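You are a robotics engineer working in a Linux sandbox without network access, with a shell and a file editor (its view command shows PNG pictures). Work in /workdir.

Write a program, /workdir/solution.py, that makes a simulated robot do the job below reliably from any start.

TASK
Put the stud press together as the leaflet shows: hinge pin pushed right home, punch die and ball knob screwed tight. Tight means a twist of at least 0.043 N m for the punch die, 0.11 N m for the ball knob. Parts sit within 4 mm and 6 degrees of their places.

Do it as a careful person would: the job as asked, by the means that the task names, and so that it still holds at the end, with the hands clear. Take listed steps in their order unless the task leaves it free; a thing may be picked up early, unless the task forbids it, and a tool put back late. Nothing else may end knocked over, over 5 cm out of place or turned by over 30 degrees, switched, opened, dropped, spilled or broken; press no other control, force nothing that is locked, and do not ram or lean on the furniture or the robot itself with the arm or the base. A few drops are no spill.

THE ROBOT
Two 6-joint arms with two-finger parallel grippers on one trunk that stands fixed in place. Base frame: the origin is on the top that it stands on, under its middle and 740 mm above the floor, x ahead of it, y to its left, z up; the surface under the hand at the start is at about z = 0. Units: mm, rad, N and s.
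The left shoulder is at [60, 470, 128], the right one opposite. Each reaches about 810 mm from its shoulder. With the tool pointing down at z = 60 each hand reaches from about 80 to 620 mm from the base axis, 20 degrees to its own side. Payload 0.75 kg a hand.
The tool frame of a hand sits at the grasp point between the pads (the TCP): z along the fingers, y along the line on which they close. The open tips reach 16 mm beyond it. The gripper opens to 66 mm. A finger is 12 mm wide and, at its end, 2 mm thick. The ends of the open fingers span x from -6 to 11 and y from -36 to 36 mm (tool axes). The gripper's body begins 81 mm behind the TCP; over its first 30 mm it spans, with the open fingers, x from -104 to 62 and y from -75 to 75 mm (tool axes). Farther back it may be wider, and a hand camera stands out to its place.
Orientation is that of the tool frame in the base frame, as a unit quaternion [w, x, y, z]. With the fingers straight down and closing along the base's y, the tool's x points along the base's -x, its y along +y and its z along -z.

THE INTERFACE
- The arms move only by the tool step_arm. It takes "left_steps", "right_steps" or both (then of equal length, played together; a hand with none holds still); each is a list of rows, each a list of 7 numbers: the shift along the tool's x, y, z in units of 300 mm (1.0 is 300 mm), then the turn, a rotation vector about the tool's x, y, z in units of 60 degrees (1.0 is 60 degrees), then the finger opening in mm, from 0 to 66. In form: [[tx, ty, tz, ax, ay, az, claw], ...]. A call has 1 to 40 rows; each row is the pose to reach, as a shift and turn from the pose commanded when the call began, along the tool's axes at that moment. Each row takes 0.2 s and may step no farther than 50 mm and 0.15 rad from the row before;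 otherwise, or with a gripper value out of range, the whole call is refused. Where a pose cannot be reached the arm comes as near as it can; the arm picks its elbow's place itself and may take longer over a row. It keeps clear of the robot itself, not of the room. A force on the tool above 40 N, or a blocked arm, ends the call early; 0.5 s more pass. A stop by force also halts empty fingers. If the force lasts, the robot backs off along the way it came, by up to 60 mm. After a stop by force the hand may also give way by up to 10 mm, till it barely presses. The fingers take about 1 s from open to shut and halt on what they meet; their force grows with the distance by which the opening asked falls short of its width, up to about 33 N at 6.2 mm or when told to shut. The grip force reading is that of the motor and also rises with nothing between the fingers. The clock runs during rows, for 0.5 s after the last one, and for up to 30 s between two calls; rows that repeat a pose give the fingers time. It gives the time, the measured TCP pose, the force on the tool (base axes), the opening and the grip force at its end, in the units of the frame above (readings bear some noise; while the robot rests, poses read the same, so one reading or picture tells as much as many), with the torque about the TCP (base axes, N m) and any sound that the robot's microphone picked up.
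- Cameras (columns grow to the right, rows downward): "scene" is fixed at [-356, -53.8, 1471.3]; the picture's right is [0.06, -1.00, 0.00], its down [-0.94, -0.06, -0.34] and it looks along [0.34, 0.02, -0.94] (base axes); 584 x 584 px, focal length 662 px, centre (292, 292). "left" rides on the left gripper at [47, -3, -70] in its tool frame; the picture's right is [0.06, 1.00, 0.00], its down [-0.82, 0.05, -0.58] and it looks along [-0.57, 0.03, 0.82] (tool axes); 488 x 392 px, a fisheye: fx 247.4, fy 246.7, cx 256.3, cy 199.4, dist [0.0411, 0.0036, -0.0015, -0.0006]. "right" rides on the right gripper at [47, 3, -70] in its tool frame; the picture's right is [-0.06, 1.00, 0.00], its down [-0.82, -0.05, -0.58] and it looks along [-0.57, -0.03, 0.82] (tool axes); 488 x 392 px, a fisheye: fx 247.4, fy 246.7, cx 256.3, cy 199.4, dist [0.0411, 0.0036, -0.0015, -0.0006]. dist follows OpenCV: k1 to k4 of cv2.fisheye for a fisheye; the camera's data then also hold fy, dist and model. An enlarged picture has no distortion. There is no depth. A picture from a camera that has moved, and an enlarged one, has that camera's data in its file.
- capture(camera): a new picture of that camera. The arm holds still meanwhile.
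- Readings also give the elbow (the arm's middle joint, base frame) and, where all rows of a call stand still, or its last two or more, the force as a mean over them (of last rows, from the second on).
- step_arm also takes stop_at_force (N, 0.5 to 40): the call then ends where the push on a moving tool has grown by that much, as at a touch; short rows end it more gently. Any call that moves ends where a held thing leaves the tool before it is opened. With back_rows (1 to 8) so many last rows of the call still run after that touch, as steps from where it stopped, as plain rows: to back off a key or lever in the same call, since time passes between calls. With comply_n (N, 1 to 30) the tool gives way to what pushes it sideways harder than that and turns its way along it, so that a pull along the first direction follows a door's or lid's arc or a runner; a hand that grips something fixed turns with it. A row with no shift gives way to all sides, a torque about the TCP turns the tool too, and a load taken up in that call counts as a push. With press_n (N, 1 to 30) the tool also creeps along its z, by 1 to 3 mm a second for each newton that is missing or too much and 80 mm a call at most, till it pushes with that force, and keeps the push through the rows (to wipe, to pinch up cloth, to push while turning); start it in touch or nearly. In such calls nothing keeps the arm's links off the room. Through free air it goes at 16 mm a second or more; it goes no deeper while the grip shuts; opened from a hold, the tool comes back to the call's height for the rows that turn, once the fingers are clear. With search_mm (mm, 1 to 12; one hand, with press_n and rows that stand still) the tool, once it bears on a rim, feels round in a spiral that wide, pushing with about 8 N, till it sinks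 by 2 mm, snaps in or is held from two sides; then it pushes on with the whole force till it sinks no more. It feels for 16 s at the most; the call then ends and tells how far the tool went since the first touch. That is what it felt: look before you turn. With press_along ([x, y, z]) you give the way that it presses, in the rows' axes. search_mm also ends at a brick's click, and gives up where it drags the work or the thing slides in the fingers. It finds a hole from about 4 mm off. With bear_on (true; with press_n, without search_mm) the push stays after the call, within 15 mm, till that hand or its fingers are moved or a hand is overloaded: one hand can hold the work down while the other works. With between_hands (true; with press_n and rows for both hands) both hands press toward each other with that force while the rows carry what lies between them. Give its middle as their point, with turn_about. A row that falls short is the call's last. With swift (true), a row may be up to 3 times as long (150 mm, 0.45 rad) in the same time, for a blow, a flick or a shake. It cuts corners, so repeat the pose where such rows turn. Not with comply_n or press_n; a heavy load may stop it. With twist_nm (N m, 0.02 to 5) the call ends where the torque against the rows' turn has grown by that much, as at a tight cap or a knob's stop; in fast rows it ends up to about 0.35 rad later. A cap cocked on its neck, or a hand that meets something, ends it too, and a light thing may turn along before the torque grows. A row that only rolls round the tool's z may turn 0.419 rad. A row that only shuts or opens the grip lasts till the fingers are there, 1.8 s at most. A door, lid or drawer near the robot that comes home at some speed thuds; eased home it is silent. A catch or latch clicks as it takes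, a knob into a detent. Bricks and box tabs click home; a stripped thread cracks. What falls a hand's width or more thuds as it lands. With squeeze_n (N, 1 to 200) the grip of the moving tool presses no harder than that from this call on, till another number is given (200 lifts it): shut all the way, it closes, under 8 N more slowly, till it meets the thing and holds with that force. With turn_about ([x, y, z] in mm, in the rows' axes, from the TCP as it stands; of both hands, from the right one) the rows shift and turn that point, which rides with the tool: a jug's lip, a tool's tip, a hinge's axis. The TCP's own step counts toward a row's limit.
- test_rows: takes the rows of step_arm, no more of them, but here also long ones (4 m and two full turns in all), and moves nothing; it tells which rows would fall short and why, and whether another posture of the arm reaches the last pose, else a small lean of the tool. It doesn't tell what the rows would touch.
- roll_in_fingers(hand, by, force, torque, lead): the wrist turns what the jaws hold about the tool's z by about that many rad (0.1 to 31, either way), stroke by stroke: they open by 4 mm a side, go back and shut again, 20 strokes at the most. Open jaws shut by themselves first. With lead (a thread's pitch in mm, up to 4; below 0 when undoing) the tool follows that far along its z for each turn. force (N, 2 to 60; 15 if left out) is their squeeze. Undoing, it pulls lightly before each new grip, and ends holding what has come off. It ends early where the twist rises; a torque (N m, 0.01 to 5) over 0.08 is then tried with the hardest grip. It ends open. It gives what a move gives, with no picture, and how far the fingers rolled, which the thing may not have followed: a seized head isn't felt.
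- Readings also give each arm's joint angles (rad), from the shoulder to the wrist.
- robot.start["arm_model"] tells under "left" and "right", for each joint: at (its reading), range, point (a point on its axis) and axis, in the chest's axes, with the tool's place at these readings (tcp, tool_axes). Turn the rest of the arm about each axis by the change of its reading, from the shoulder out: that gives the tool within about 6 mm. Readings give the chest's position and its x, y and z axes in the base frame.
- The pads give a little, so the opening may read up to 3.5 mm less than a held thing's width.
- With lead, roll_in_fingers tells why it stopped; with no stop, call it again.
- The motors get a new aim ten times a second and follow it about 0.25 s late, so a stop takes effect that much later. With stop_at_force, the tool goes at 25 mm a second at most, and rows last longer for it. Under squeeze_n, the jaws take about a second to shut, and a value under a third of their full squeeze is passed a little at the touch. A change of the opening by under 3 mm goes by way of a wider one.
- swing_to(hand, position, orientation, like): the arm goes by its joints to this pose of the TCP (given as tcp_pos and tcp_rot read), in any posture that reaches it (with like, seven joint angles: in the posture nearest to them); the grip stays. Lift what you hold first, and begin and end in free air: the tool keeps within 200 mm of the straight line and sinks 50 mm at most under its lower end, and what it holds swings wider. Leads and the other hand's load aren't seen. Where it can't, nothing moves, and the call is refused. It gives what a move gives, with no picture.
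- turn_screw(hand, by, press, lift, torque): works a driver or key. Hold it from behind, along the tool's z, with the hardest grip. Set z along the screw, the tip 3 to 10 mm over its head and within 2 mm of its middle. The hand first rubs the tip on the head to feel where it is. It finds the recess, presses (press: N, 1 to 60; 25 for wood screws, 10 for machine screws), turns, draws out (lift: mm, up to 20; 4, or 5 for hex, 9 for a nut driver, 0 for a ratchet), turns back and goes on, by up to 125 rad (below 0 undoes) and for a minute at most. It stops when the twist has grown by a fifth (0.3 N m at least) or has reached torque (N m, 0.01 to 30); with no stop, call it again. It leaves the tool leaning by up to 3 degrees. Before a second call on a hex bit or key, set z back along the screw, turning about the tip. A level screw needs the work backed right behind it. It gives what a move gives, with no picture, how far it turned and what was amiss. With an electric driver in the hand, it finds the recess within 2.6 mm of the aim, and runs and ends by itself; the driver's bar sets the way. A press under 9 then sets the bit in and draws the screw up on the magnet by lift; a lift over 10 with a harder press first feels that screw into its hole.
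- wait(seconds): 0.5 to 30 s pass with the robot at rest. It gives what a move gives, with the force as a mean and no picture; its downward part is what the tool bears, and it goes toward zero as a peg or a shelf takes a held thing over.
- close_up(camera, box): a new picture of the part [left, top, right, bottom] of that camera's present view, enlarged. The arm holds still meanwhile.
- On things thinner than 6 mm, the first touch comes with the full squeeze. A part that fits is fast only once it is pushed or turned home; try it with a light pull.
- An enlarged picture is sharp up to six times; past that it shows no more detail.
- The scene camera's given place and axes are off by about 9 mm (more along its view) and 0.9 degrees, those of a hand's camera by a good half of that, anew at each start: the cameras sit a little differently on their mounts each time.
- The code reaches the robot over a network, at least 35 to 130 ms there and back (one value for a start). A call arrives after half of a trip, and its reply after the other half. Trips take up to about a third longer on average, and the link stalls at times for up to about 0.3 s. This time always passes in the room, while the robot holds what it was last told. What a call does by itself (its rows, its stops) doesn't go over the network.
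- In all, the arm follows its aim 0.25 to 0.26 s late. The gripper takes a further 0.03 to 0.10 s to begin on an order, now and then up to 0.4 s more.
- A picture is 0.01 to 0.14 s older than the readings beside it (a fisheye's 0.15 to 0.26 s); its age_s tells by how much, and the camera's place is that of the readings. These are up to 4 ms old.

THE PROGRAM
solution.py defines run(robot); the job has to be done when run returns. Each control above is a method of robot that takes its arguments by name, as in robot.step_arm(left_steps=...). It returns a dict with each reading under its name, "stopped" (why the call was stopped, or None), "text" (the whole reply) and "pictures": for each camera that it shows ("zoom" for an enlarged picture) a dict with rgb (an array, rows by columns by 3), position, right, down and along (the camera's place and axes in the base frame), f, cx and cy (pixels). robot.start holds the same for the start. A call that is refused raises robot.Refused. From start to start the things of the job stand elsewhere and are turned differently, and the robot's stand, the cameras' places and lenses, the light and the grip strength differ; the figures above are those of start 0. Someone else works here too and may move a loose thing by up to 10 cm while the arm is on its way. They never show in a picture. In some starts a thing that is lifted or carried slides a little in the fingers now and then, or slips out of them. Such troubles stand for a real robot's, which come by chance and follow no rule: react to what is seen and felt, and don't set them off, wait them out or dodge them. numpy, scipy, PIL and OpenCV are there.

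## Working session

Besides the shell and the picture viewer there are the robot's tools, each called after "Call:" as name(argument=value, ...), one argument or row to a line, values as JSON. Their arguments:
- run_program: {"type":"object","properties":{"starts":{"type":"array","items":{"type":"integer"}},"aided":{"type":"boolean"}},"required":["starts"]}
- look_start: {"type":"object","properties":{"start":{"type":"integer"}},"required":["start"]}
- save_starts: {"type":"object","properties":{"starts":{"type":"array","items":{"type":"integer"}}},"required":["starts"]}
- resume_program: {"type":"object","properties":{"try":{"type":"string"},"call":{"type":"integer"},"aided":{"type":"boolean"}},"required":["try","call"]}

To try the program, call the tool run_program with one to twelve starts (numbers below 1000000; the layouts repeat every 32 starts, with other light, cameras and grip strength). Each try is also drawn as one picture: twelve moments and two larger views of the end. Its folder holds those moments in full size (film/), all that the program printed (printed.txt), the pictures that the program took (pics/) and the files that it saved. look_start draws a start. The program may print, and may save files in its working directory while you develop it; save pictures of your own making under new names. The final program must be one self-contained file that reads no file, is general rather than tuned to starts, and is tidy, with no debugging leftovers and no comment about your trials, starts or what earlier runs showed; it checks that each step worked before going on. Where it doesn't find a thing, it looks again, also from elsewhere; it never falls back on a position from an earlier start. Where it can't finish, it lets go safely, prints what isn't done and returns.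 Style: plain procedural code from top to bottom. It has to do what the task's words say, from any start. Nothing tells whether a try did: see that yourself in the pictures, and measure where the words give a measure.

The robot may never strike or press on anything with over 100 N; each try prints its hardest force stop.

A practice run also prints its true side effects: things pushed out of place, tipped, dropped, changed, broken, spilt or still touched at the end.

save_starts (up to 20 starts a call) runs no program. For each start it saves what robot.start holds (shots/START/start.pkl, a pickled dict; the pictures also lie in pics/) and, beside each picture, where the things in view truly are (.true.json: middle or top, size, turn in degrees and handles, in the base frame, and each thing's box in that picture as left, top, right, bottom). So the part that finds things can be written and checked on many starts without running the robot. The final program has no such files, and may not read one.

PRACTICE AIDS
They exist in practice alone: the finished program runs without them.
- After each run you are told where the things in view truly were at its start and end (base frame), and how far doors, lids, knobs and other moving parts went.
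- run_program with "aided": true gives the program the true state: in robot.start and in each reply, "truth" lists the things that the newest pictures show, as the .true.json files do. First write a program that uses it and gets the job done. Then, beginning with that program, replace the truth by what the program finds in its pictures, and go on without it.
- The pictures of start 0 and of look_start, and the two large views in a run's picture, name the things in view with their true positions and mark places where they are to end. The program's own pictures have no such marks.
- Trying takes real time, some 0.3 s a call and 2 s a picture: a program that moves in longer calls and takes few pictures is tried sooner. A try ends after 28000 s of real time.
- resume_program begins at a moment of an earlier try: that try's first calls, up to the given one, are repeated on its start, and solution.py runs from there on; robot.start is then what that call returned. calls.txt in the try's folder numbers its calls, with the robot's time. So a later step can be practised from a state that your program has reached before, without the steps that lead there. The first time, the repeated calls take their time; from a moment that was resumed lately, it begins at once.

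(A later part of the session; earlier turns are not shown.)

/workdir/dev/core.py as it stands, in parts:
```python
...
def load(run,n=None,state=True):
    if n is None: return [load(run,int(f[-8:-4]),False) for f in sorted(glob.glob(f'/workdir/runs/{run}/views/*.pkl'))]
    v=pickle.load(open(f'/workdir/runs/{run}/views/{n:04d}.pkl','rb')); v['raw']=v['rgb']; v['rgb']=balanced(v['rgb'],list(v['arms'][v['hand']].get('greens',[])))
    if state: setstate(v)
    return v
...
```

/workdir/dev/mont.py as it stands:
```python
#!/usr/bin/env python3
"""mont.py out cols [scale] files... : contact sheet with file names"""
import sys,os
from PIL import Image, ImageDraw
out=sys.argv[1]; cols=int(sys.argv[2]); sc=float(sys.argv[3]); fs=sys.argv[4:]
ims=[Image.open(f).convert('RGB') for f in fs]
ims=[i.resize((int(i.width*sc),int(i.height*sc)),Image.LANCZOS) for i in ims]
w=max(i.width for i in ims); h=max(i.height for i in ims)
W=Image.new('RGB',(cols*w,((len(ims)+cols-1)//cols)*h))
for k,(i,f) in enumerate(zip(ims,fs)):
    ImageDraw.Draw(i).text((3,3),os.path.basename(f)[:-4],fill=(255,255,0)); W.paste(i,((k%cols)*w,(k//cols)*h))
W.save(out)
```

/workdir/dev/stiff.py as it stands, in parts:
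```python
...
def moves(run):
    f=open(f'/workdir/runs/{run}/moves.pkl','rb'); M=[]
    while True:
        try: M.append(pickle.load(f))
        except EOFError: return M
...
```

Call:
run_program(
  starts=[247,224,230,46,263,270,277,282,285,286,287,289],
  aided=true,
)

```text
start 247: the program ran to its end; ended at 1854 s after 995 calls; force stops 2, the hardest at 40 N; side effects: none; picture: runs/057_start247/film.png
truly, at the start (base frame, mm): stud press frame middle [178.0, -15.0, 105.0], turned -89.0 degrees; cup die middle [124.0, 282.0, 46.0], turned -83.0 degrees; return spring middle [133.0, 213.0, 61.0], turned -83.0 degrees; ram middle [286.0, 99.0, 48.0], turned -12.0 degrees; press lever middle [189.0, -228.0, 23.0], turned -74.0 degrees; hinge pin middle [276.0, 290.0, 11.0], turned -77.0 degrees; punch die middle [105.0, 98.0, 15.0], turned 20.0 degrees; ball knob middle [-9.0, -176.0, 16.0], turned 129.0 degrees; stud press leaflet middle [456.0, 55.0, 133.0], turned -86.0 degrees; die tray middle [143.0, 249.0, 29.0], turned -83.0 degrees; lever tray middle [178.0, -221.0, 9.0], turned -92.0 degrees
truly, at the end (base frame, mm): stud press frame middle [192.0, -9.0, 105.0], turned 40.0 degrees; cup die middle [214.0, -36.0, 35.0], turned 108.0 degrees; return spring middle [215.0, -36.0, 165.0], turned 94.0 degrees; ram middle [214.0, -36.0, 140.0], turned -43.0 degrees; press lever middle [241.0, -68.0, 229.0], turned 40.0 degrees; hinge pin middle [184.0, 8.0, 199.0], turned 130.0 degrees; punch die middle [214.0, -36.0, 85.0], turned -58.0 degrees; ball knob middle [309.0, -150.0, 265.0], turned -155.0 degrees; die tray middle [141.0, 250.0, 29.0], turned -83.0 degrees; lever tray middle [158.0, -215.0, 9.0],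 turned -90.0 degrees; stud press leaflet middle [456.0, 55.0, 133.0], turned -86.0 degrees
Setback: the pin does not go in
The stud press is put together.

start 224: the program ran to its end; ended at 1760 s after 748 calls; force stops 0; side effects: none; picture: runs/057_start224/film.png
truly, at the start (base frame, mm): stud press frame middle [172.0, 24.0, 105.0], turned -98.0 degrees; cup die middle [100.0, 295.0, 46.0], turned -90.0 degrees; return spring middle [100.0, 225.0, 61.0], turned -90.0 degrees; ram middle [-11.0, 99.0, 48.0], turned 8.0 degrees; press lever middle [138.0, -178.0, 23.0], turned -77.0 degrees; hinge pin middle [160.0, 144.0, 7.0], turned 156.0 degrees; punch die middle [44.0, 302.0, 21.0], turned -42.0 degrees; ball knob middle [-62.0, -168.0, 15.0], turned 93.0 degrees; die tray middle [115.0, 260.0, 29.0], turned -90.0 degrees; stud press leaflet middle [403.0, 102.0, 133.0], turned -90.0 degrees
truly, at the end (base frame, mm): stud press frame middle [185.0, 30.0, 105.0], turned 40.0 degrees; cup die middle [208.0, 3.0, 35.0], turned -76.0 degrees; return spring middle [208.0, 2.0, 165.0], turned 128.0 degrees; ram middle [208.0, 3.0, 140.0], turned -46.0 degrees; press lever middle [235.0, -29.0, 229.0], turned 41.0 degrees; hinge pin middle [178.0, 46.0, 199.0], turned -50.0 degrees; punch die middle [208.0, 3.0, 85.0], turned 44.0 degrees; ball knob middle [305.0, -110.0, 265.0], turned -90.0 degrees; die tray middle [115.0, 261.0, 29.0], turned -90.0 degrees; stud press leaflet middle [403.0, 102.0, 133.0], turned -90.0 degrees; lever tray middle [127.0, -170.0, 9.0], turned -95.0 degrees
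Setback: the pin slipped out of the left hand
The stud press is put together.

start 230: the program ran to its end; ended at 1477 s after 646 calls; force stops 0; side effects: none; picture: runs/057_start230/film.png
truly, at the start (base frame, mm): stud press frame middle [209.0, -1.0, 105.0], turned 92.0 degrees; cup die middle [149.0, 267.0, 46.0], turned -94.0 degrees; return spring middle [144.0, 197.0, 61.0], turned -94.0 degrees; ram middle [142.0, 141.0, 48.0], turned 79.0 degrees; press lever middle [194.0, -239.0, 23.0], turned -78.0 degrees; hinge pin middle [188.0, 162.0, 13.0], turned -86.0 degrees; punch die middle [75.0, 109.0, 15.0], turned -179.0 degrees; ball knob middle [-13.0, -94.0, 16.0], turned 119.0 degrees; stud press leaflet middle [461.0, -12.0, 133.0], turned -89.0 degrees; die tray middle [161.0, 231.0, 29.0], turned -94.0 degrees; lever tray middle [184.0, -231.0, 9.0], turned -95.0 degrees
truly, at the end (base frame, mm): stud press frame middle [197.0, -11.0, 105.0], turned 42.0 degrees; cup die middle [221.0, -38.0, 35.0], turned 99.0 degrees; return spring middle [220.0, -38.0, 165.0], turned -42.0 degrees; ram middle [220.0, -38.0, 140.0], turned -26.0 degrees; press lever middle [248.0, -69.0, 229.0], turned 42.0 degrees; hinge pin middle [189.0, 5.0, 199.0], turned 132.0 degrees; punch die middle [220.0, -38.0, 85.0], turned 59.0 degrees; ball knob middle [320.0, -148.0, 265.0], turned -99.0 degrees; die tray middle [160.0, 234.0, 29.0], turned -94.0 degrees; lever tray middle [184.0, -231.0, 9.0], turned -95.0 degrees; stud press leaflet middle [461.0, -12.0, 133.0], turned -89.0 degrees
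The stud press is put together.

start 46: the program ran to its end; ended at 863 s after 458 calls; force stops 6, the hardest at 46 N; side effects: press ram is still touched; press upper die is still touched; picture: runs/057_start46/film.png
truly, at the start (base frame, mm): stud press frame middle [189.0, 40.0, 105.0], turned 96.0 degrees; cup die middle [150.0, 245.0, 46.0], turned -90.0 degrees; return spring middle [150.0, 175.0, 61.0], turned -90.0 degrees; ram middle [165.0, 378.0, 48.0], turned 92.0 degrees; press lever middle [199.0, -276.0, 23.0], turned -74.0 degrees; hinge pin middle [159.0, 118.0, 11.0], turned 123.0 degrees; punch die middle [13.0, 180.0, 15.0], turned -64.0 degrees; ball knob middle [86.0, -83.0, 16.0], turned 160.0 degrees; stud press leaflet middle [458.0, 26.0, 133.0], turned -90.0 degrees; die tray middle [165.0, 210.0, 29.0], turned -90.0 degrees; lever tray middle [188.0, -269.0, 9.0], turned -91.0 degrees
truly, at the end (base frame, mm): stud press frame middle [205.0, 3.0, 105.0], turned 46.0 degrees; cup die middle [230.0, -22.0, 35.0], turned 138.0 degrees; return spring middle [231.0, -22.0, 165.0], turned 96.0 degrees; ram middle [231.0, -22.0, 140.0], turned -42.0 degrees; press lever middle [199.0, -276.0, 23.0], turned -74.0 degrees; hinge pin middle [159.0, 118.0, 11.0], turned 121.0 degrees; punch die middle [213.0, -29.0, 191.0], turned 124.0 degrees; ball knob middle [86.0, -83.0, 16.0], turned 160.0 degrees; stud press leaflet middle [458.0, 26.0, 133.0], turned -90.0 degrees; die tray middle [165.0, 210.0, 29.0], turned -90.0 degrees; lever tray middle [188.0, -269.0, 9.0], turned -91.0 degrees
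Setback: the punch does not go in
Setback: the punch cannot be made out in the fingers
Setback: the punch cannot be made out in the fingers
Setback: the punch cannot be made out in the fingers
Setback: the punch cannot be made out in the fingers
Setback: the punch cannot be made out in the fingers
Setback: the punch cannot be made out in the fingers
Setback: the punch cannot be made out in the fingers
Setback: the punch cannot be made out in the fingers
Setback: the punch cannot be made out in the fingers
Setback: the punch cannot be made out in the fingers
ABORT too many setbacks

start 263: the program ran to its end; ended at 1385 s after 614 calls; force stops 0; side effects: none; picture: runs/057_start263/film.png
truly, at the start (base frame, mm): stud press frame middle [235.0, -1.0, 105.0], turned -95.0 degrees; cup die middle [150.0, 245.0, 46.0], turned -90.0 degrees; return spring middle [150.0, 175.0, 61.0], turned -90.0 degrees; ram middle [287.0, 224.0, 48.0], turned 97.0 degrees; press lever middle [193.0, -212.0, 23.0], turned -79.0 degrees; hinge pin middle [280.0, 114.0, 7.0], turned 123.0 degrees; punch die middle [39.0, 169.0, 15.0], turned -63.0 degrees; ball knob middle [-1.0, -93.0, 16.0], turned 20.0 degrees; stud press leaflet middle [460.0, -52.0, 133.0], turned -93.0 degrees; die tray middle [165.0, 210.0, 29.0], turned -90.0 degrees; lever tray middle [182.0, -204.0, 9.0], turned -96.0 degrees
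truly, at the end (base frame, mm): stud press frame middle [187.0, 13.0, 105.0], turned 39.0 degrees; cup die middle [209.0, -15.0, 35.0], turned 86.0 degrees; return spring middle [208.0, -15.0, 165.0], turned -31.0 degrees; ram middle [209.0, -15.0, 140.0], turned 108.0 degrees; press lever middle [236.0, -47.0, 229.0], turned 39.0 degrees; hinge pin middle [180.0, 30.0, 199.0], turned 129.0 degrees; punch die middle [209.0, -15.0, 85.0], turned -130.0 degrees; ball knob middle [304.0, -129.0, 265.0], turned -128.0 degrees; die tray middle [162.0, 211.0, 29.0], turned -90.0 degrees; lever tray middle [182.0, -204.0, 9.0], turned -96.0 degrees; stud press leaflet middle [460.0, -52.0, 133.0], turned -93.0 degrees
The stud press is put together.

start 270: the program ran to its end; ended at 1454 s after 676 calls; force stops 0; side effects: none; picture: runs/057_start270/film.png
truly, at the start (base frame, mm): stud press frame middle [189.0, 40.0, 105.0], turned 96.0 degrees; cup die middle [150.0, 245.0, 46.0], turned -90.0 degrees; return spring middle [150.0, 175.0, 61.0], turned -90.0 degrees; ram middle [165.0, 378.0, 48.0], turned 92.0 degrees; press lever middle [199.0, -276.0, 23.0], turned -74.0 degrees; hinge pin middle [159.0, 118.0, 11.0], turned 123.0 degrees; punch die middle [13.0, 180.0, 15.0], turned -64.0 degrees; ball knob middle [86.0, -83.0, 16.0], turned 160.0 degrees; stud press leaflet middle [458.0, 26.0, 133.0], turned -90.0 degrees; die tray middle [165.0, 210.0, 29.0], turned -90.0 degrees; lever tray middle [188.0, -269.0, 9.0], turned -91.0 degrees
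truly, at the end (base frame, mm): stud press frame middle [190.0, -3.0, 105.0], turned 40.0 degrees; cup die middle [213.0, -30.0, 35.0], turned 85.0 degrees; return spring middle [212.0, -31.0, 165.0], turned 90.0 degrees; ram middle [212.0, -30.0, 140.0], turned -62.0 degrees; press lever middle [240.0, -62.0, 229.0], turned 40.0 degrees; hinge pin middle [182.0, 13.0, 199.0], turned -50.0 degrees; punch die middle [212.0, -30.0, 85.0], turned 123.0 degrees; ball knob middle [309.0, -143.0, 265.0], turned -60.0 degrees; lever tray middle [188.0, -269.0, 9.0], turned -91.0 degrees; die tray middle [164.0, 220.0, 29.0], turned -90.0 degrees; stud press leaflet middle [458.0, 26.0, 133.0], turned -90.0 degrees
The stud press is put together.

start 277: the program ran to its end; ended at 1411 s after 620 calls; force stops 0; side effects: none; picture: runs/057_start277/film.png
truly, at the start (base frame, mm): stud press frame middle [200.0, -18.0, 105.0], turned -82.0 degrees; cup die middle [163.0, 259.0, 46.0], turned -96.0 degrees; return spring middle [156.0, 189.0, 61.0], turned -96.0 degrees; ram middle [130.0, 116.0, 48.0], turned 159.0 degrees; press lever middle [172.0, -264.0, 23.0], turned -70.0 degrees; hinge pin middle [261.0, 102.0, 7.0], turned 139.0 degrees; punch die middle [34.0, 91.0, 15.0], turned -109.0 degrees; ball knob middle [-1.0, -132.0, 16.0], turned -71.0 degrees; stud press leaflet middle [445.0, 73.0, 133.0], turned -87.0 degrees; die tray middle [174.0, 222.0, 29.0], turned -96.0 degrees; lever tray middle [160.0, -258.0, 9.0], turned -88.0 degrees
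truly, at the end (base frame, mm): stud press frame middle [178.0, -7.0, 105.0], turned 41.0 degrees; cup die middle [200.0, -34.0, 35.0], turned 107.0 degrees; return spring middle [200.0, -34.0, 165.0], turned 86.0 degrees; ram middle [200.0, -33.0, 140.0], turned 131.0 degrees; press lever middle [228.0, -65.0, 229.0], turned 41.0 degrees; hinge pin middle [170.0, 10.0, 199.0], turned 131.0 degrees; punch die middle [200.0, -33.0, 85.0], turned -116.0 degrees; ball knob middle [298.0, -145.0, 265.0], turned -51.0 degrees; die tray middle [171.0, 224.0, 29.0], turned -96.0 degrees; lever tray middle [160.0, -258.0, 9.0], turned -88.0 degrees; stud press leaflet middle [445.0, 73.0, 133.0], turned -87.0 degrees
The stud press is put together.

start 282: the program ran to its end; ended at 1480 s after 677 calls; force stops 0; side effects: none; picture: runs/057_start282/film.png
truly, at the start (base frame, mm): stud press frame middle [228.0, 8.0, 105.0], turned -83.0 degrees; cup die middle [155.0, 283.0, 46.0], turned -94.0 degrees; return spring middle [150.0, 213.0, 61.0], turned -94.0 degrees; ram middle [-4.0, 260.0, 48.0], turned 111.0 degrees; press lever middle [178.0, -280.0, 23.0], turned -66.0 degrees; hinge pin middle [219.0, 119.0, 7.0], turned -64.0 degrees; punch die middle [110.0, 247.0, 21.0], turned 176.0 degrees; ball knob middle [90.0, -66.0, 16.0], turned 161.0 degrees; stud press leaflet middle [450.0, 34.0, 133.0], turned -93.0 degrees; die tray middle [167.0, 247.0, 29.0], turned -94.0 degrees; lever tray middle [166.0, -275.0, 9.0], turned -83.0 degrees
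truly, at the end (base frame, mm): stud press frame middle [176.0, -8.0, 105.0], turned 39.0 degrees; cup die middle [198.0, -36.0, 35.0], turned -115.0 degrees; return spring middle [198.0, -36.0, 165.0], turned 18.0 degrees; ram middle [198.0, -36.0, 140.0], turned -136.0 degrees; press lever middle [224.0, -68.0, 229.0], turned 39.0 degrees; hinge pin middle [168.0, 9.0, 199.0], turned 129.0 degrees; punch die middle [198.0, -36.0, 85.0], turned 110.0 degrees; ball knob middle [291.0, -151.0, 265.0], turned -133.0 degrees; die tray middle [167.0, 252.0, 29.0], turned -94.0 degrees; lever tray middle [166.0, -275.0, 9.0], turned -83.0 degrees; stud press leaflet middle [450.0, 34.0, 133.0], turned -93.0 degrees
Setback: the spring does not sit right
The stud press is put together.

start 285: the program ran to its end; ended at 1500 s after 675 calls; force stops 0; side effects: none; picture: runs/057_start285/film.png
truly, at the start (base frame, mm): stud press frame middle [248.0, -2.0, 105.0], turned -178.0 degrees; cup die middle [157.0, 258.0, 46.0], turned -94.0 degrees; return spring middle [152.0, 188.0, 61.0], turned -94.0 degrees; ram middle [101.0, 36.0, 48.0], turned -8.0 degrees; press lever middle [169.0, -253.0, 23.0], turned -56.0 degrees; hinge pin middle [306.0, 167.0, 11.0], turned -103.0 degrees; punch die middle [95.0, 166.0, 21.0], turned -117.0 degrees; ball knob middle [128.0, -55.0, 16.0], turned -116.0 degrees; die tray middle [169.0, 222.0, 29.0], turned -94.0 degrees; stud press leaflet middle [457.0, 44.0, 133.0], turned -93.0 degrees; lever tray middle [156.0, -249.0, 9.0], turned -74.0 degrees
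truly, at the end (base frame, mm): stud press frame middle [215.0, 14.0, 105.0], turned 37.0 degrees; cup die middle [235.0, -14.0, 35.0], turned 107.0 degrees; return spring middle [236.0, -15.0, 165.0], turned -49.0 degrees; ram middle [235.0, -14.0, 140.0], turned 64.0 degrees; press lever middle [261.0, -48.0, 229.0], turned 37.0 degrees; hinge pin middle [208.0, 31.0, 199.0], turned 126.0 degrees; punch die middle [235.0, -14.0, 85.0], turned -84.0 degrees; ball knob middle [325.0, -133.0, 266.0], turned 144.0 degrees; die tray middle [167.0, 224.0, 29.0], turned -94.0 degrees; lever tray middle [156.0, -249.0, 9.0], turned -74.0 degrees; stud press leaflet middle [457.0, 44.0, 133.0], turned -93.0 degrees
The stud press is put together.

start 286: the program ran to its end; ended at 1397 s after 607 calls; force stops 0; side effects: none; picture: runs/057_start286/film.png
truly, at the start (base frame, mm): stud press frame middle [220.0, -24.0, 105.0], turned -92.0 degrees; cup die middle [143.0, 267.0, 46.0], turned -89.0 degrees; return spring middle [144.0, 197.0, 61.0], turned -89.0 degrees; ram middle [161.0, 117.0, 48.0], turned 71.0 degrees; press lever middle [155.0, -258.0, 23.0], turned -86.0 degrees; hinge pin middle [190.0, 109.0, 7.0], turned -137.0 degrees; punch die middle [98.0, 297.0, 21.0], turned -24.0 degrees; ball knob middle [86.0, -74.0, 16.0], turned 161.0 degrees; stud press leaflet middle [447.0, 54.0, 133.0], turned -87.0 degrees; die tray middle [159.0, 232.0, 29.0], turned -89.0 degrees; lever tray middle [146.0, -249.0, 9.0], turned -104.0 degrees
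truly, at the end (base frame, mm): stud press frame middle [209.0, -2.0, 105.0], turned 40.0 degrees; cup die middle [232.0, -28.0, 35.0], turned -75.0 degrees; return spring middle [231.0, -29.0, 165.0], turned 83.0 degrees; ram middle [232.0, -28.0, 140.0], turned 43.0 degrees; press lever middle [260.0, -60.0, 229.0], turned 41.0 degrees; hinge pin middle [202.0, 15.0, 199.0], turned 131.0 degrees; punch die middle [232.0, -28.0, 85.0], turned -158.0 degrees; ball knob middle [330.0, -140.0, 265.0], turned -127.0 degrees; die tray middle [159.0, 233.0, 29.0], turned -90.0 degrees; lever tray middle [146.0, -249.0, 9.0], turned -104.0 degrees; stud press leaflet middle [447.0, 54.0, 133.0], turned -87.0 degrees
The stud press is put together.

start 287: the program ran to its end; ended at 1379 s after 590 calls; force stops 0; side effects: none; picture: runs/057_start287/film.png
truly, at the start (base frame, mm): stud press frame middle [209.0, 8.0, 105.0], turned -101.0 degrees; cup die middle [150.0, 245.0, 46.0], turned -90.0 degrees; return spring middle [150.0, 175.0, 61.0], turned -90.0 degrees; ram middle [86.0, 115.0, 48.0], turned -109.0 degrees; press lever middle [188.0, -214.0, 23.0], turned -69.0 degrees; hinge pin middle [174.0, 123.0, 13.0], turned 17.0 degrees; punch die middle [0.0, 113.0, 15.0], turned 7.0 degrees; ball knob middle [-2.0, -144.0, 16.0], turned -170.0 degrees; stud press leaflet middle [461.0, -10.0, 133.0], turned -90.0 degrees; die tray middle [165.0, 210.0, 29.0], turned -90.0 degrees; lever tray middle [177.0, -208.0, 9.0], turned -86.0 degrees
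truly, at the end (base frame, mm): stud press frame middle [180.0, 7.0, 105.0], turned 41.0 degrees; cup die middle [203.0, -20.0, 35.0], turned 75.0 degrees; return spring middle [203.0, -20.0, 165.0], turned 7.0 degrees; ram middle [203.0, -20.0, 140.0], turned -120.0 degrees; press lever middle [231.0, -51.0, 229.0], turned 41.0 degrees; hinge pin middle [172.0, 24.0, 199.0], turned 131.0 degrees; punch die middle [203.0, -20.0, 85.0], turned 90.0 degrees; ball knob middle [301.0, -131.0, 265.0], turned -138.0 degrees; die tray middle [164.0, 210.0, 29.0], turned -90.0 degrees; lever tray middle [177.0, -208.0, 9.0], turned -86.0 degrees; stud press leaflet middle [461.0, -10.0, 133.0], turned -90.0 degrees
The stud press is put together.

start 289: the program ran to its end; ended at 1513 s after 628 calls; force stops 0; side effects: none; picture: runs/057_start289/film.png
truly, at the start (base frame, mm): stud press frame middle [184.0, -27.0, 105.0], turned -87.0 degrees; cup die middle [180.0, 288.0, 46.0], turned -85.0 degrees; return spring middle [187.0, 219.0, 61.0], turned -85.0 degrees; ram middle [39.0, 261.0, 48.0], turned 15.0 degrees; press lever middle [194.0, -217.0, 23.0], turned -72.0 degrees; hinge pin middle [193.0, 58.0, 7.0], turned -98.0 degrees; punch die middle [102.0, 302.0, 21.0], turned -75.0 degrees; ball knob middle [-14.0, -104.0, 16.0], turned 12.0 degrees; die tray middle [198.0, 255.0, 29.0], turned -85.0 degrees; stud press leaflet middle [462.0, 24.0, 133.0], turned -89.0 degrees; lever tray middle [183.0, -211.0, 9.0], turned -90.0 degrees
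truly, at the end (base frame, mm): stud press frame middle [202.0, 0.0, 105.0], turned 41.0 degrees; cup die middle [225.0, -27.0, 35.0], turned 106.0 degrees; return spring middle [225.0, -27.0, 165.0], turned 104.0 degrees; ram middle [225.0, -27.0, 140.0], turned 132.0 degrees; press lever middle [252.0, -58.0, 229.0], turned 41.0 degrees; hinge pin middle [194.0, 16.0, 199.0], turned 131.0 degrees; punch die middle [224.0, -27.0, 85.0], turned 122.0 degrees; ball knob middle [323.0, -138.0, 265.0], turned -43.0 degrees; die tray middle [196.0, 256.0, 29.0], turned -84.0 degrees; lever tray middle [183.0, -211.0, 9.0], turned -90.0 degrees; stud press leaflet middle [462.0, 24.0, 133.0], turned -89.0 degrees
The stud press is put together.
```

```bash
cd /workdir; awk '/>> fit_punch/{p=1} p' runs/057_start46/log.txt | cut -c1-230 | head -130
```

```text
[297 606s] >> fit_punch
[297 606s]  choose_grasp ['punch', inf, '']
[297 606s]  >> restage punch
[297 606s]   >> take left punch
[299 619s]         fit punch [299] 0.77 moved [0.2, -0.7, -1.9, 0.1, -0.1, 0.1]
[306 627s]   take [13.3, 19.3]
[307 629s]   >> put_down left
[313 643s]         fit frame [313] 0.9 moved [1.0, 0.1, -0.7, -0.1, 0.1, 0.0]
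[313 643s]    anchors_for ['punch', [0.15], '']
[313 643s]         fit punch [313] 0.9 moved [-0.9, 0.3, 2.8, -0.0, -0.1, -0.1]
[313 643s]    gauge punch aside 0.3 gap -129.7 tilt 0.6 lag [-0.2 -0.6 -0.7] fingers 13.7
[315 646s]    >> let_go left
[318 649s]   >> locate punch
[322 656s]         fit punch [320, 322] 0.77 moved [1.8, -0.4, -1.2, -0.0, 0.0, -1.8]
[322 656s]    look_closely ['punch', True, [[212.5, -31.5, 202.8], 'z', [-0.0, -0.0, -1.0], 'aside 2.1 gap -117.6 tilt 0.1', 'TRUE [214.0, -31.0, 203.0] in frame [1.2, 0.3, 203.0] yaw 133.0 tilt 0']]
[322 656s]  choose_grasp ['punch', 12.39, [0.0, 29, 'tool z', [-0.8, -0.6, -0.2]]]
[322 656s]  >> take left punch
[327 669s]        fit punch [327] 0.62 moved [-3.8, -2.4, 1.2, -0.0, -0.1, -0.0]
[333 676s]  take [13.7, 18.6]
[334 678s]  >> bring left 15 32
[340 691s]       fit frame [339] 0.55 moved [2.0, 0.7, 0.2, 0.0, 0.0, -0.0]
[340 691s]       fit frame [340] 0.81 moved [1.8, -2.1, -0.1, 0.2, 0.1, 0.4]
[340 691s]  anchors_for ['punch', [0.15, 0.15], '']
[340 691s]       fit punch [339, 340] 0.18 moved [1.2, 1.8, -2.3, 2.5, -1.4, 0.0]
[340 691s]       fit punch [339, 340] 0.36 moved [1.5, 5.0, 14.2, 3.3, -1.8, 0.0]
[340 691s]  gauge punch aside 15.0 gap 0.3 tilt 3.9 lag [ -4.7 -10.5  -0.5] fingers 11.0
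[344 698s]     > step_arm {} stopped in row 5 (left hand): the arm was blocked (hand on something outside); the commanded pose is now the measured one []
[345 700s]  hover punch aside 18.2 gap 8.1 tilt 1.1 lag [ -9.  -15.5  -4.9] fingers 11.0
[347 700s]       fit frame [346] 0.97 moved [1.0, 1.1, -1.1, 0.0, 0.1, -0.0]
[347 700s]       fit frame [347] 0.87 moved [2.1, -2.4, -0.2, 0.2, 0.1, 0.4]
[347 700s]  anchors_for ['punch', [0.15, 0.15], '']
[347 700s]       fit punch [346, 347] 0.3 moved [-0.6, -2.2, 6.2, 0.2, -0.2, -0.0]
[347 700s]       fit punch [346, 347] 0.31 moved [-0.3, -2.7, 6.2, 0.5, -0.7, -0.0]
[347 700s]  gauge punch aside 17.4 gap 1.9 tilt 0.8 lag [ -9.  -15.5  -4.9] fingers 11.0
[351 708s]     > step_arm {} stopped in row 6 (left hand): the arm was blocked (hand on something outside); the commanded pose is now the measured one []
[352 710s]  hover punch aside 17.1 gap 2.1 tilt 1.6 lag [ -9.8 -13.5 -10.8] fingers 11.0
[354 710s]       fit frame [353] 1.0 moved [0.7, 0.9, -0.7, -0.0, 0.1, -0.0]
[354 710s]       fit frame [354] 0.9 moved [2.0, -2.3, -0.0, 0.2, 0.2, 0.4]
[354 710s]  anchors_for ['punch', [0.15, 0.15], '']
[354 710s]       fit punch [353, 354] 0.32 moved [-0.2, 0.8, 0.4, -1.9, 0.9, -0.0]
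[354 710s]       fit punch [353, 354] 0.28 moved [-6.1, -11.4, 2.7, 0.7, -0.8, -0.0]
[354 710s]  gauge punch aside 17.0 gap 1.7 tilt 3.6 lag [ -9.8 -13.5 -10.8] fingers 11.0
[359 719s]     > step_arm {} stopped in row 3 (left hand): the force on the tool passed its limit at 41 N (the readings are from after the stop); the commanded pose is now the measured one []
[359 719s]  hover punch aside 15.9 gap 1.9 tilt 1.6 lag [0. 0. 0.] fingers 11.0
[362 724s]       fit ram [362] 0.93 moved [0.0, -1.5, 0.1, 0.1, 0.1, -0.1]
[368 733s]     > step_arm {} stopped in row 1 (left hand): the arm was blocked (hand on something outside); the commanded pose is now the measured one []
[368 733s]  hover punch aside 15.0 gap 1.5 tilt 0.3 lag [0. 0. 0.] fingers 11.0
[368 733s]  !!! SETBACK the punch does not go in whole>fit_punch>_sb
[368 733s] >> clear_hands
[371 739s]  >> put_down left
[377 753s]        fit frame [377] 0.39 moved [-0.3, 0.9, -0.0, 0.0, 0.0, -0.0]
[377 753s]   anchors_for ['punch', [0.15], '']
[377 753s]        fit punch [377] 0.13 moved [-0.7, 1.5, 1.2, -0.0, -0.0, -0.0]
[377 753s]        fit punch [377] 0.12 moved [0.7, 2.8, 0.1, -0.0, -0.1, -0.0]
[377 753s]   !!! SETBACK the punch cannot be made out in the fingers whole>clear_hands>put_down>gauge>_sb
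[377 753s] >> clear_hands
[379 756s]  >> put_down left
[383 763s]      > step_arm {} stopped in row 4 (left hand): the force on the tool passed its limit at 46 N (the readings are from after the stop); the commanded pose is now the measured one []
[385 764s]        fit frame [385] 0.39 moved [-0.1, 0.6, -0.0, 0.0, 0.0, -0.0]
[385 764s]   anchors_for ['punch', [0.15], '']
[385 764s]        fit punch [385] 0.13 moved [-0.8, 0.7, 0.8, -0.0, 0.0, -0.0]
[385 764s]        fit punch [385] 0.12 moved [-0.6, 2.3, 0.4, -0.1, -0.2, -0.0]
[385 764s]   !!! SETBACK the punch cannot be made out in the fingers whole>clear_hands>put_down>gauge>_sb
[385 764s] >> clear_hands
[387 767s]  >> put_down left
[393 775s]        fit frame [393] 0.46 moved [-0.4, 2.6, -0.1, -0.0, -0.0, -0.0]
[393 775s]   anchors_for ['punch', [0.15], '']
[393 775s]        fit punch [393] 0.14 moved [0.2, 0.2, 1.0, -0.0, 0.0, -0.0]
[393 775s]        fit punch [393] 0.13 moved [-0.5, -0.3, 1.5, -0.1, 0.0, -0.0]
[393 775s]   !!! SETBACK the punch cannot be made out in the fingers whole>clear_hands>put_down>gauge>_sb
[393 775s] >> clear_hands
[395 778s]  >> put_down left
[399 785s]      > step_arm {} stopped in row 3 (left hand): the force on the tool passed its limit at 43 N (the readings are from after the stop); the commanded pose is now the measured one []
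[401 786s]        fit frame [401] 0.25 moved [0.4, -2.5, 0.1, 0.1, 0.0, 0.0]
[401 786s]   anchors_for ['punch', [1.5], '']
[401 786s]        fit punch [401] 0.15 moved [-0.5, 0.8, 1.0, -0.0, 0.0, -0.0]
[401 786s]        fit punch [401] 0.15 moved [-0.9, 1.9, 1.1, -0.1, -0.0, -0.0]
[401 786s]   !!! SETBACK the punch cannot be made out in the fingers whole>clear_hands>put_down>gauge>_sb
[401 786s] >> clear_hands
[403 789s]  >> put_down left
[409 797s]        fit frame [409] 0.3 moved [0.7, -3.0, 0.1, 0.1, 0.0, 0.0]
[409 797s]   anchors_for ['punch', [1.5], '']
[409 797s]        fit punch [409] 0.12 moved [-0.2, 1.1, 0.8, -0.0, -0.0, -0.0]
[409 797s]        fit punch [409] 0.15 moved [-1.8, 1.2, 2.0, -0.2, 0.1, -0.0]
[409 797s]   !!! SETBACK the punch cannot be made out in the fingers whole>clear_hands>put_down>gauge>_sb
[409 797s] >> clear_hands
[411 800s]  >> put_down left
[415 806s]      > step_arm {} stopped in row 2 (left hand): the force on the tool passed its limit at 41 N (the readings are from after the stop); the commanded pose is now the measured one []
[417 807s]        fit frame [417] 0.4 moved [-0.4, 2.6, -0.1, -0.0, -0.0, -0.0]
[417 807s]   anchors_for ['punch', [0.15], '']
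[417 807s]        fit punch [417] 0.16 moved [0.4, 0.1, 0.8, -0.0, -0.0, -0.0]
[417 807s]        fit punch [417] 0.15 moved [1.7, 1.3, -0.2, -0.0, -0.1, -0.0]
[417 807s]   !!! SETBACK the punch cannot be made out in the fingers whole>clear_hands>put_down>gauge>_sb
[417 807s] >> clear_hands
[419 810s]  >> put_down left
[425 819s]        fit frame [425] 0.32 moved [0.7, -3.3, 0.2, 0.1, 0.0, 0.0]
[425 819s]   anchors_for ['punch', [1.5], '']
[425 819s]        fit punch [425] 0.13 moved [-0.2, 1.0, 0.7, -0.0, -0.0, -0.0]
[425 819s]        fit punch [425] 0.13 moved [-0.9, 1.8, 1.2, -0.1, -0.0, -0.0]
[425 819s]   !!! SETBACK the punch cannot be made out in the fingers whole>clear_hands>put_down>gauge>_sb
[425 819s] >> clear_hands
[427 822s]  >> put_down left
[431 828s]      > step_arm {} stopped in row 3 (left hand): the force on the tool passed its limit at 40 N (the readings are from after the stop); the commanded pose is now the measured one []
[433 829s]        fit frame [433] 0.29 moved [0.8, -3.1, 0.1, 0.1, 0.0, 0.0]
[433 829s]   anchors_for ['punch', [1.5], '']
[433 829s]        fit punch [433] 0.1 moved [-0.6, 0.1, 0.9, -0.0, 0.0, 0.0]
[433 829s]        fit punch [433] 0.12 moved [-4.2, -2.4, 4.0, -0.3, 0.4, -0.0]
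[433 829s]   !!! SETBACK the punch cannot be made out in the fingers whole>clear_hands>put_down>gauge>_sb
[433 829s] >> clear_hands
[435 832s]  >> put_down left
[441 840s]        fit frame [441] 0.29 moved [0.8, -3.2, 0.2, 0.1, 0.0, 0.0]
[441 840s]   anchors_for ['punch', [1.5], '']
[441 840s]        fit punch [441] 0.11 moved [-0.4, 0.6, 0.8, -0.0, 0.0, -0.0]
[441 840s]        fit punch [441] 0.13 moved [-5.1, -3.4, 4.8, -0.4, 0.5, -0.0]
[441 840s]   !!! SETBACK the punch cannot be made out in the fingers whole>clear_hands>put_down>gauge>_sb
[441 840s] >> clear_hands
[443 843s]  >> put_down left
[447 850s]      > step_arm {} stopped in row 3 (left hand): the force on the tool passed its limit at 44 N (the readings are from after the stop); the commanded pose is now the measured one []
[449 851s]        fit frame [449] 0.27 moved [0.8, -3.4, 0.2, 0.1, 0.0, 0.0]
[449 851s]   anchors_for ['punch', [1.5], '']
[449 851s]        fit punch [449] 0.13 moved [-0.4, 0.3, 0.7, -0.0, 0.0, -0.0]
[449 851s]        fit punch [449] 0.15 moved [-7.5, -5.7, 7.0, -0.6, 1.0, -0.0]
[449 851s]   !!! SETBACK the punch cannot be made out in the fingers whole>clear_hands>put_down>gauge>_sb
[449 851s] >> clear_hands
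[451 854s]  >> put_down left
[457 862s]        fit frame [457] 0.26 moved [1.0, -3.5, 0.2, 0.1, 0.0, 0.0]
[457 862s]   anchors_for ['punch', [1.5], '']
[457 862s]        fit punch [457] 0.15 moved [-0.8, -0.1, 1.1, -0.0, 0.1, 0.0]
[457 862s]        fit punch [457] 0.15 moved [-4.2, -2.6, 3.9, -0.2, 0.5, 0.0]
[457 862s]   !!! SETBACK the punch cannot be made out in the fingers whole>clear_hands>put_down>gauge>_sb
```

View /workdir/runs/057_start46/film.png

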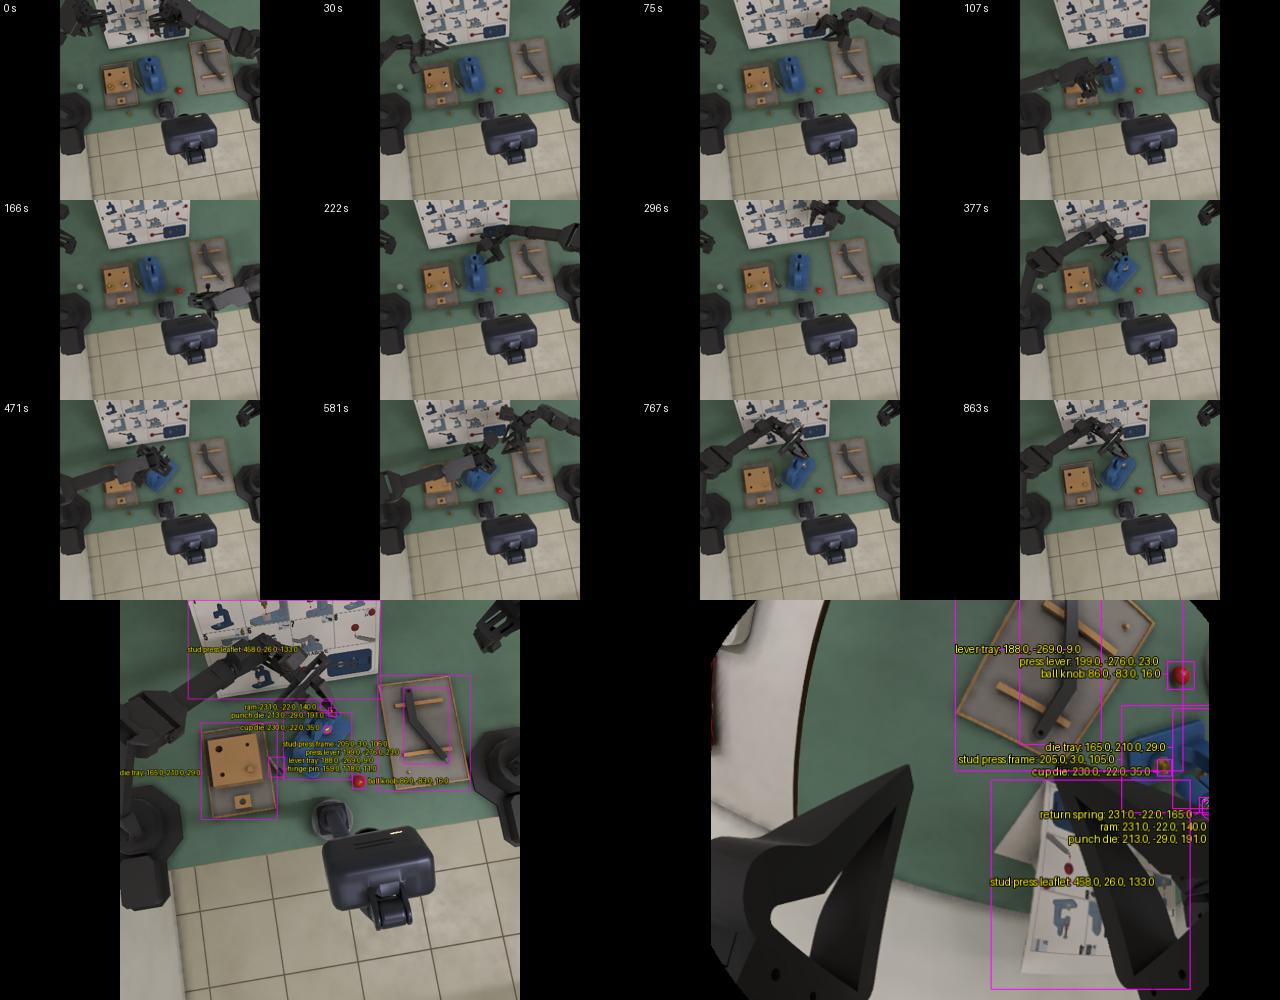

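```bash
cd /workdir && R=runs/057_start46/fits; python3 dev/mont.py /tmp/m.png 3 0.9 $R/0327_punch.jpg $R/0339_punch.jpg $R/0340_punch.jpg $R/0353_punch.jpg $R/0354_punch.jpg $R/0377_punch.jpg; python3 - <<'E'
import pickle
f=open('/workdir/runs/057_start46/moves.pkl','rb')
while 1:
    try: n,k,kw,r=pickle.load(f)
    except EOFError: break
    if 326<=n<=345: print(n,r['t'],list(kw)[:3],len(kw.get('left_steps',kw.get('right_steps',[]))),r['left_tcp_pos'],r['left_finger_gap'],r['left_finger_force'],r['left_contact_force'],r['stopped'])
E
python3 dev/stat.py 057; grep -h "STOP\|passed its limit\|blocked\|SETBACK" runs/057_start247/log.txt runs/057_start282/log.txt | cut -c1-200
```

```text
326 669.2 ['left_steps'] 2 [255.7, -0.3, 211.1] 28.9 0.0 [-0.3, 0.5, 2.3] None
328 670.9 ['left_steps'] 4 [222.2, -22.2, 207.7] 28.9 0.0 [7.7, -8.3, -1.1] None
329 671.8 ['left_steps'] 2 [223.7, -23.3, 203.5] 28.9 0.0 [-5.9, 7.6, -0.1] None
330 672.8 ['left_steps'] 2 [223.5, -24.4, 206.4] 28.9 0.0 [-4.4, 5.5, 0.6] None
331 673.7 ['left_steps'] 2 [223.3, -23.2, 208.5] 28.9 0.0 [6.8, -8.0, -1.7] None
332 674.9 ['left_steps'] 3 [217.8, -28.4, 204.0] 28.9 0.0 [1.7, -2.1, 2.2] None
333 676.5 ['left_steps', 'squeeze_n'] 2 [217.7, -28.6, 201.4] 13.7 18.6 [0.6, 0.9, 1.4] None
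334 678.5 ['left_steps'] 7 [217.6, -28.1, 233.1] 11.4 16.2 [-0.9, 0.3, -4.9] None
335 682.9 ['left_steps'] 18 [231.4, 6.1, 69.8] 11.4 18.0 [-3.4, 6.1, 2.2] None
336 683.8 ['left_steps'] 2 [233.2, 4.7, 70.0] 11.4 18.5 [-2.0, 3.5, 2.7] None
337 686.0 ['left_steps'] 8 [226.6, -17.7, 69.8] 11.0 17.6 [-2.1, 11.7, 3.3] None
338 690.8 ['right_steps'] 20 [227.3, -19.2, 70.4] 11.0 17.9 [-1.3, 7.5, 2.6] None
341 693.8 ['left_steps'] 5 [231.1, -26.3, 63.7] 11.0 17.5 [3.4, 11.2, 7.2] None
342 695.4 ['left_steps'] 5 [231.0, -26.4, 63.5] 11.0 17.9 [9.6, 9.3, 9.4] None
343 696.9 ['left_steps'] 5 [230.7, -26.3, 63.6] 11.0 17.6 [15.9, 9.9, 13.7] None
344 698.5 ['left_steps'] 5 [231.3, -26.2, 62.7] 11.0 17.5 [-0.8, -0.9, -0.6] stopped in row 5 (left hand): the arm was blocked (hand on something outside); the commanded pose is now the measured one
345 700.0 ['left_steps'] 5 [231.2, -26.2, 62.5] 11.0 18.0 [6.7, -0.7, 6.5] None
46 S S [seen 187] D D D D T [fram 165] cu3 [cup 65] [spri 63] ra2 ra4 [ram 115] Rpu !! !! !! !! !! !! !! !! !! !! !! !!
224 S S [seen 214] Rpi D T D T T [fram 220] cu1 [cup 68] [spri 68] ra4 ra1 [ram 105] Rpu [punc 283] sl3 !! S sl1 pi1 w w [leve 315] P [pin 54] Rkn Rkn h0.9 kn2 [knob 355] P
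230 S S [seen 206] T [fram 55] cu1 [cup 63] [spri 50] ra1 ra9 [ram 141] Rpu [punc 302] Rpi sl1 pi1 w w w [leve 206] P [pin 34] Rkn h0.7 kn3 [knob 338] P
247 S S [seen 197] D T T [fram 105] cu1 [cup 60] [spri 65] ra1 ra4 [ram 99] Rpu [punc 279] sl1 !! sl1 pi9 w w w [leve 638] P [pin 30] h1.2 kn3 [knob 282] P
263 S S [seen 189] D T T [fram 109] cu1 [cup 57] [spri 59] ra1 ra3 [ram 89] Rpu [punc 270] sl1 pi6 w w [leve 187] P [pin 36] h1.0 kn3 [knob 293] P
270 S S [seen 205] D D D T [fram 140] cu2 [cup 67] [spri 62] ra1 ra5 [ram 117] Rpu [punc 274] sl1 pi5 w w w [leve 193] P [pin 32] h0.3 kn3 [knob 293] P
277 S S [seen 211] T D D T [fram 134] cu1 [cup 60] [spri 50] ra1 ra3 [ram 85] Rpu [punc 280] Rpi sl3 pi1 w w [leve 216] P [pin 37] h0.2 kn3 [knob 270] P
282 S S [seen 185] D T D D T [fram 165] cu1 [cup 57] !! [spri 125] ra1 ra1 [ram 80] Rpu [punc 254] sl3 pi4 w w [leve 198] P [pin 39] h0.5 kn3 [knob 307] P
285 S S [seen 194] D T T D T [fram 169] cu2 [cup 73] [spri 56] ra2 ra1 [ram 76] Rpu [punc 272] Rpi sl1 pi8 w w o w w [leve 267] P [pin 34] h0.2 kn3 [knob 286] P
286 S S [seen 186] Rpi D T T [fram 167] cu1 [cup 55] [spri 58] ra2 ra2 [ram 79] Rpu [punc 267] sl1 pi2 w w w [leve 150] P [pin 34] h0.4 kn3 [knob 295] P
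287 S S [seen 177] Rpi D T T [fram 175] cu1 [cup 69] [spri 56] ra1 ra1 [ram 68] Rpu [punc 256] sl1 pi2 w w w [leve 148] P [pin 47] S h0.4 kn2 [knob 297] P
289 S S [seen 198] Rpi D T T T [fram 185] cu2 [cup 74] [spri 58] ra4 ra1 [ram 107] Rpu [punc 268] sl1 pi1 w w o w o w o w o w o w w [leve 215] P [pin 43] h0.5 kn3 [knob 290] P
[675 1186s]   !!! SETBACK the pin does not go in whole>fit_lever>thread_in>_sb
[848 1496s]      > step_arm {} stopped in row 3 (right hand): the force on the tool passed its limit at 40 N (the readings are from after the stop); the commanded pose is now the measured one []
[850 1499s]      > step_arm {} stopped in row 3 (right hand): the force on the tool passed its limit at 40 N (the readings are from after the stop); the commanded pose is now the measured one []
[198 470s]  !!! SETBACK the spring does not sit right whole>fit_spring>confirm>_sb
```

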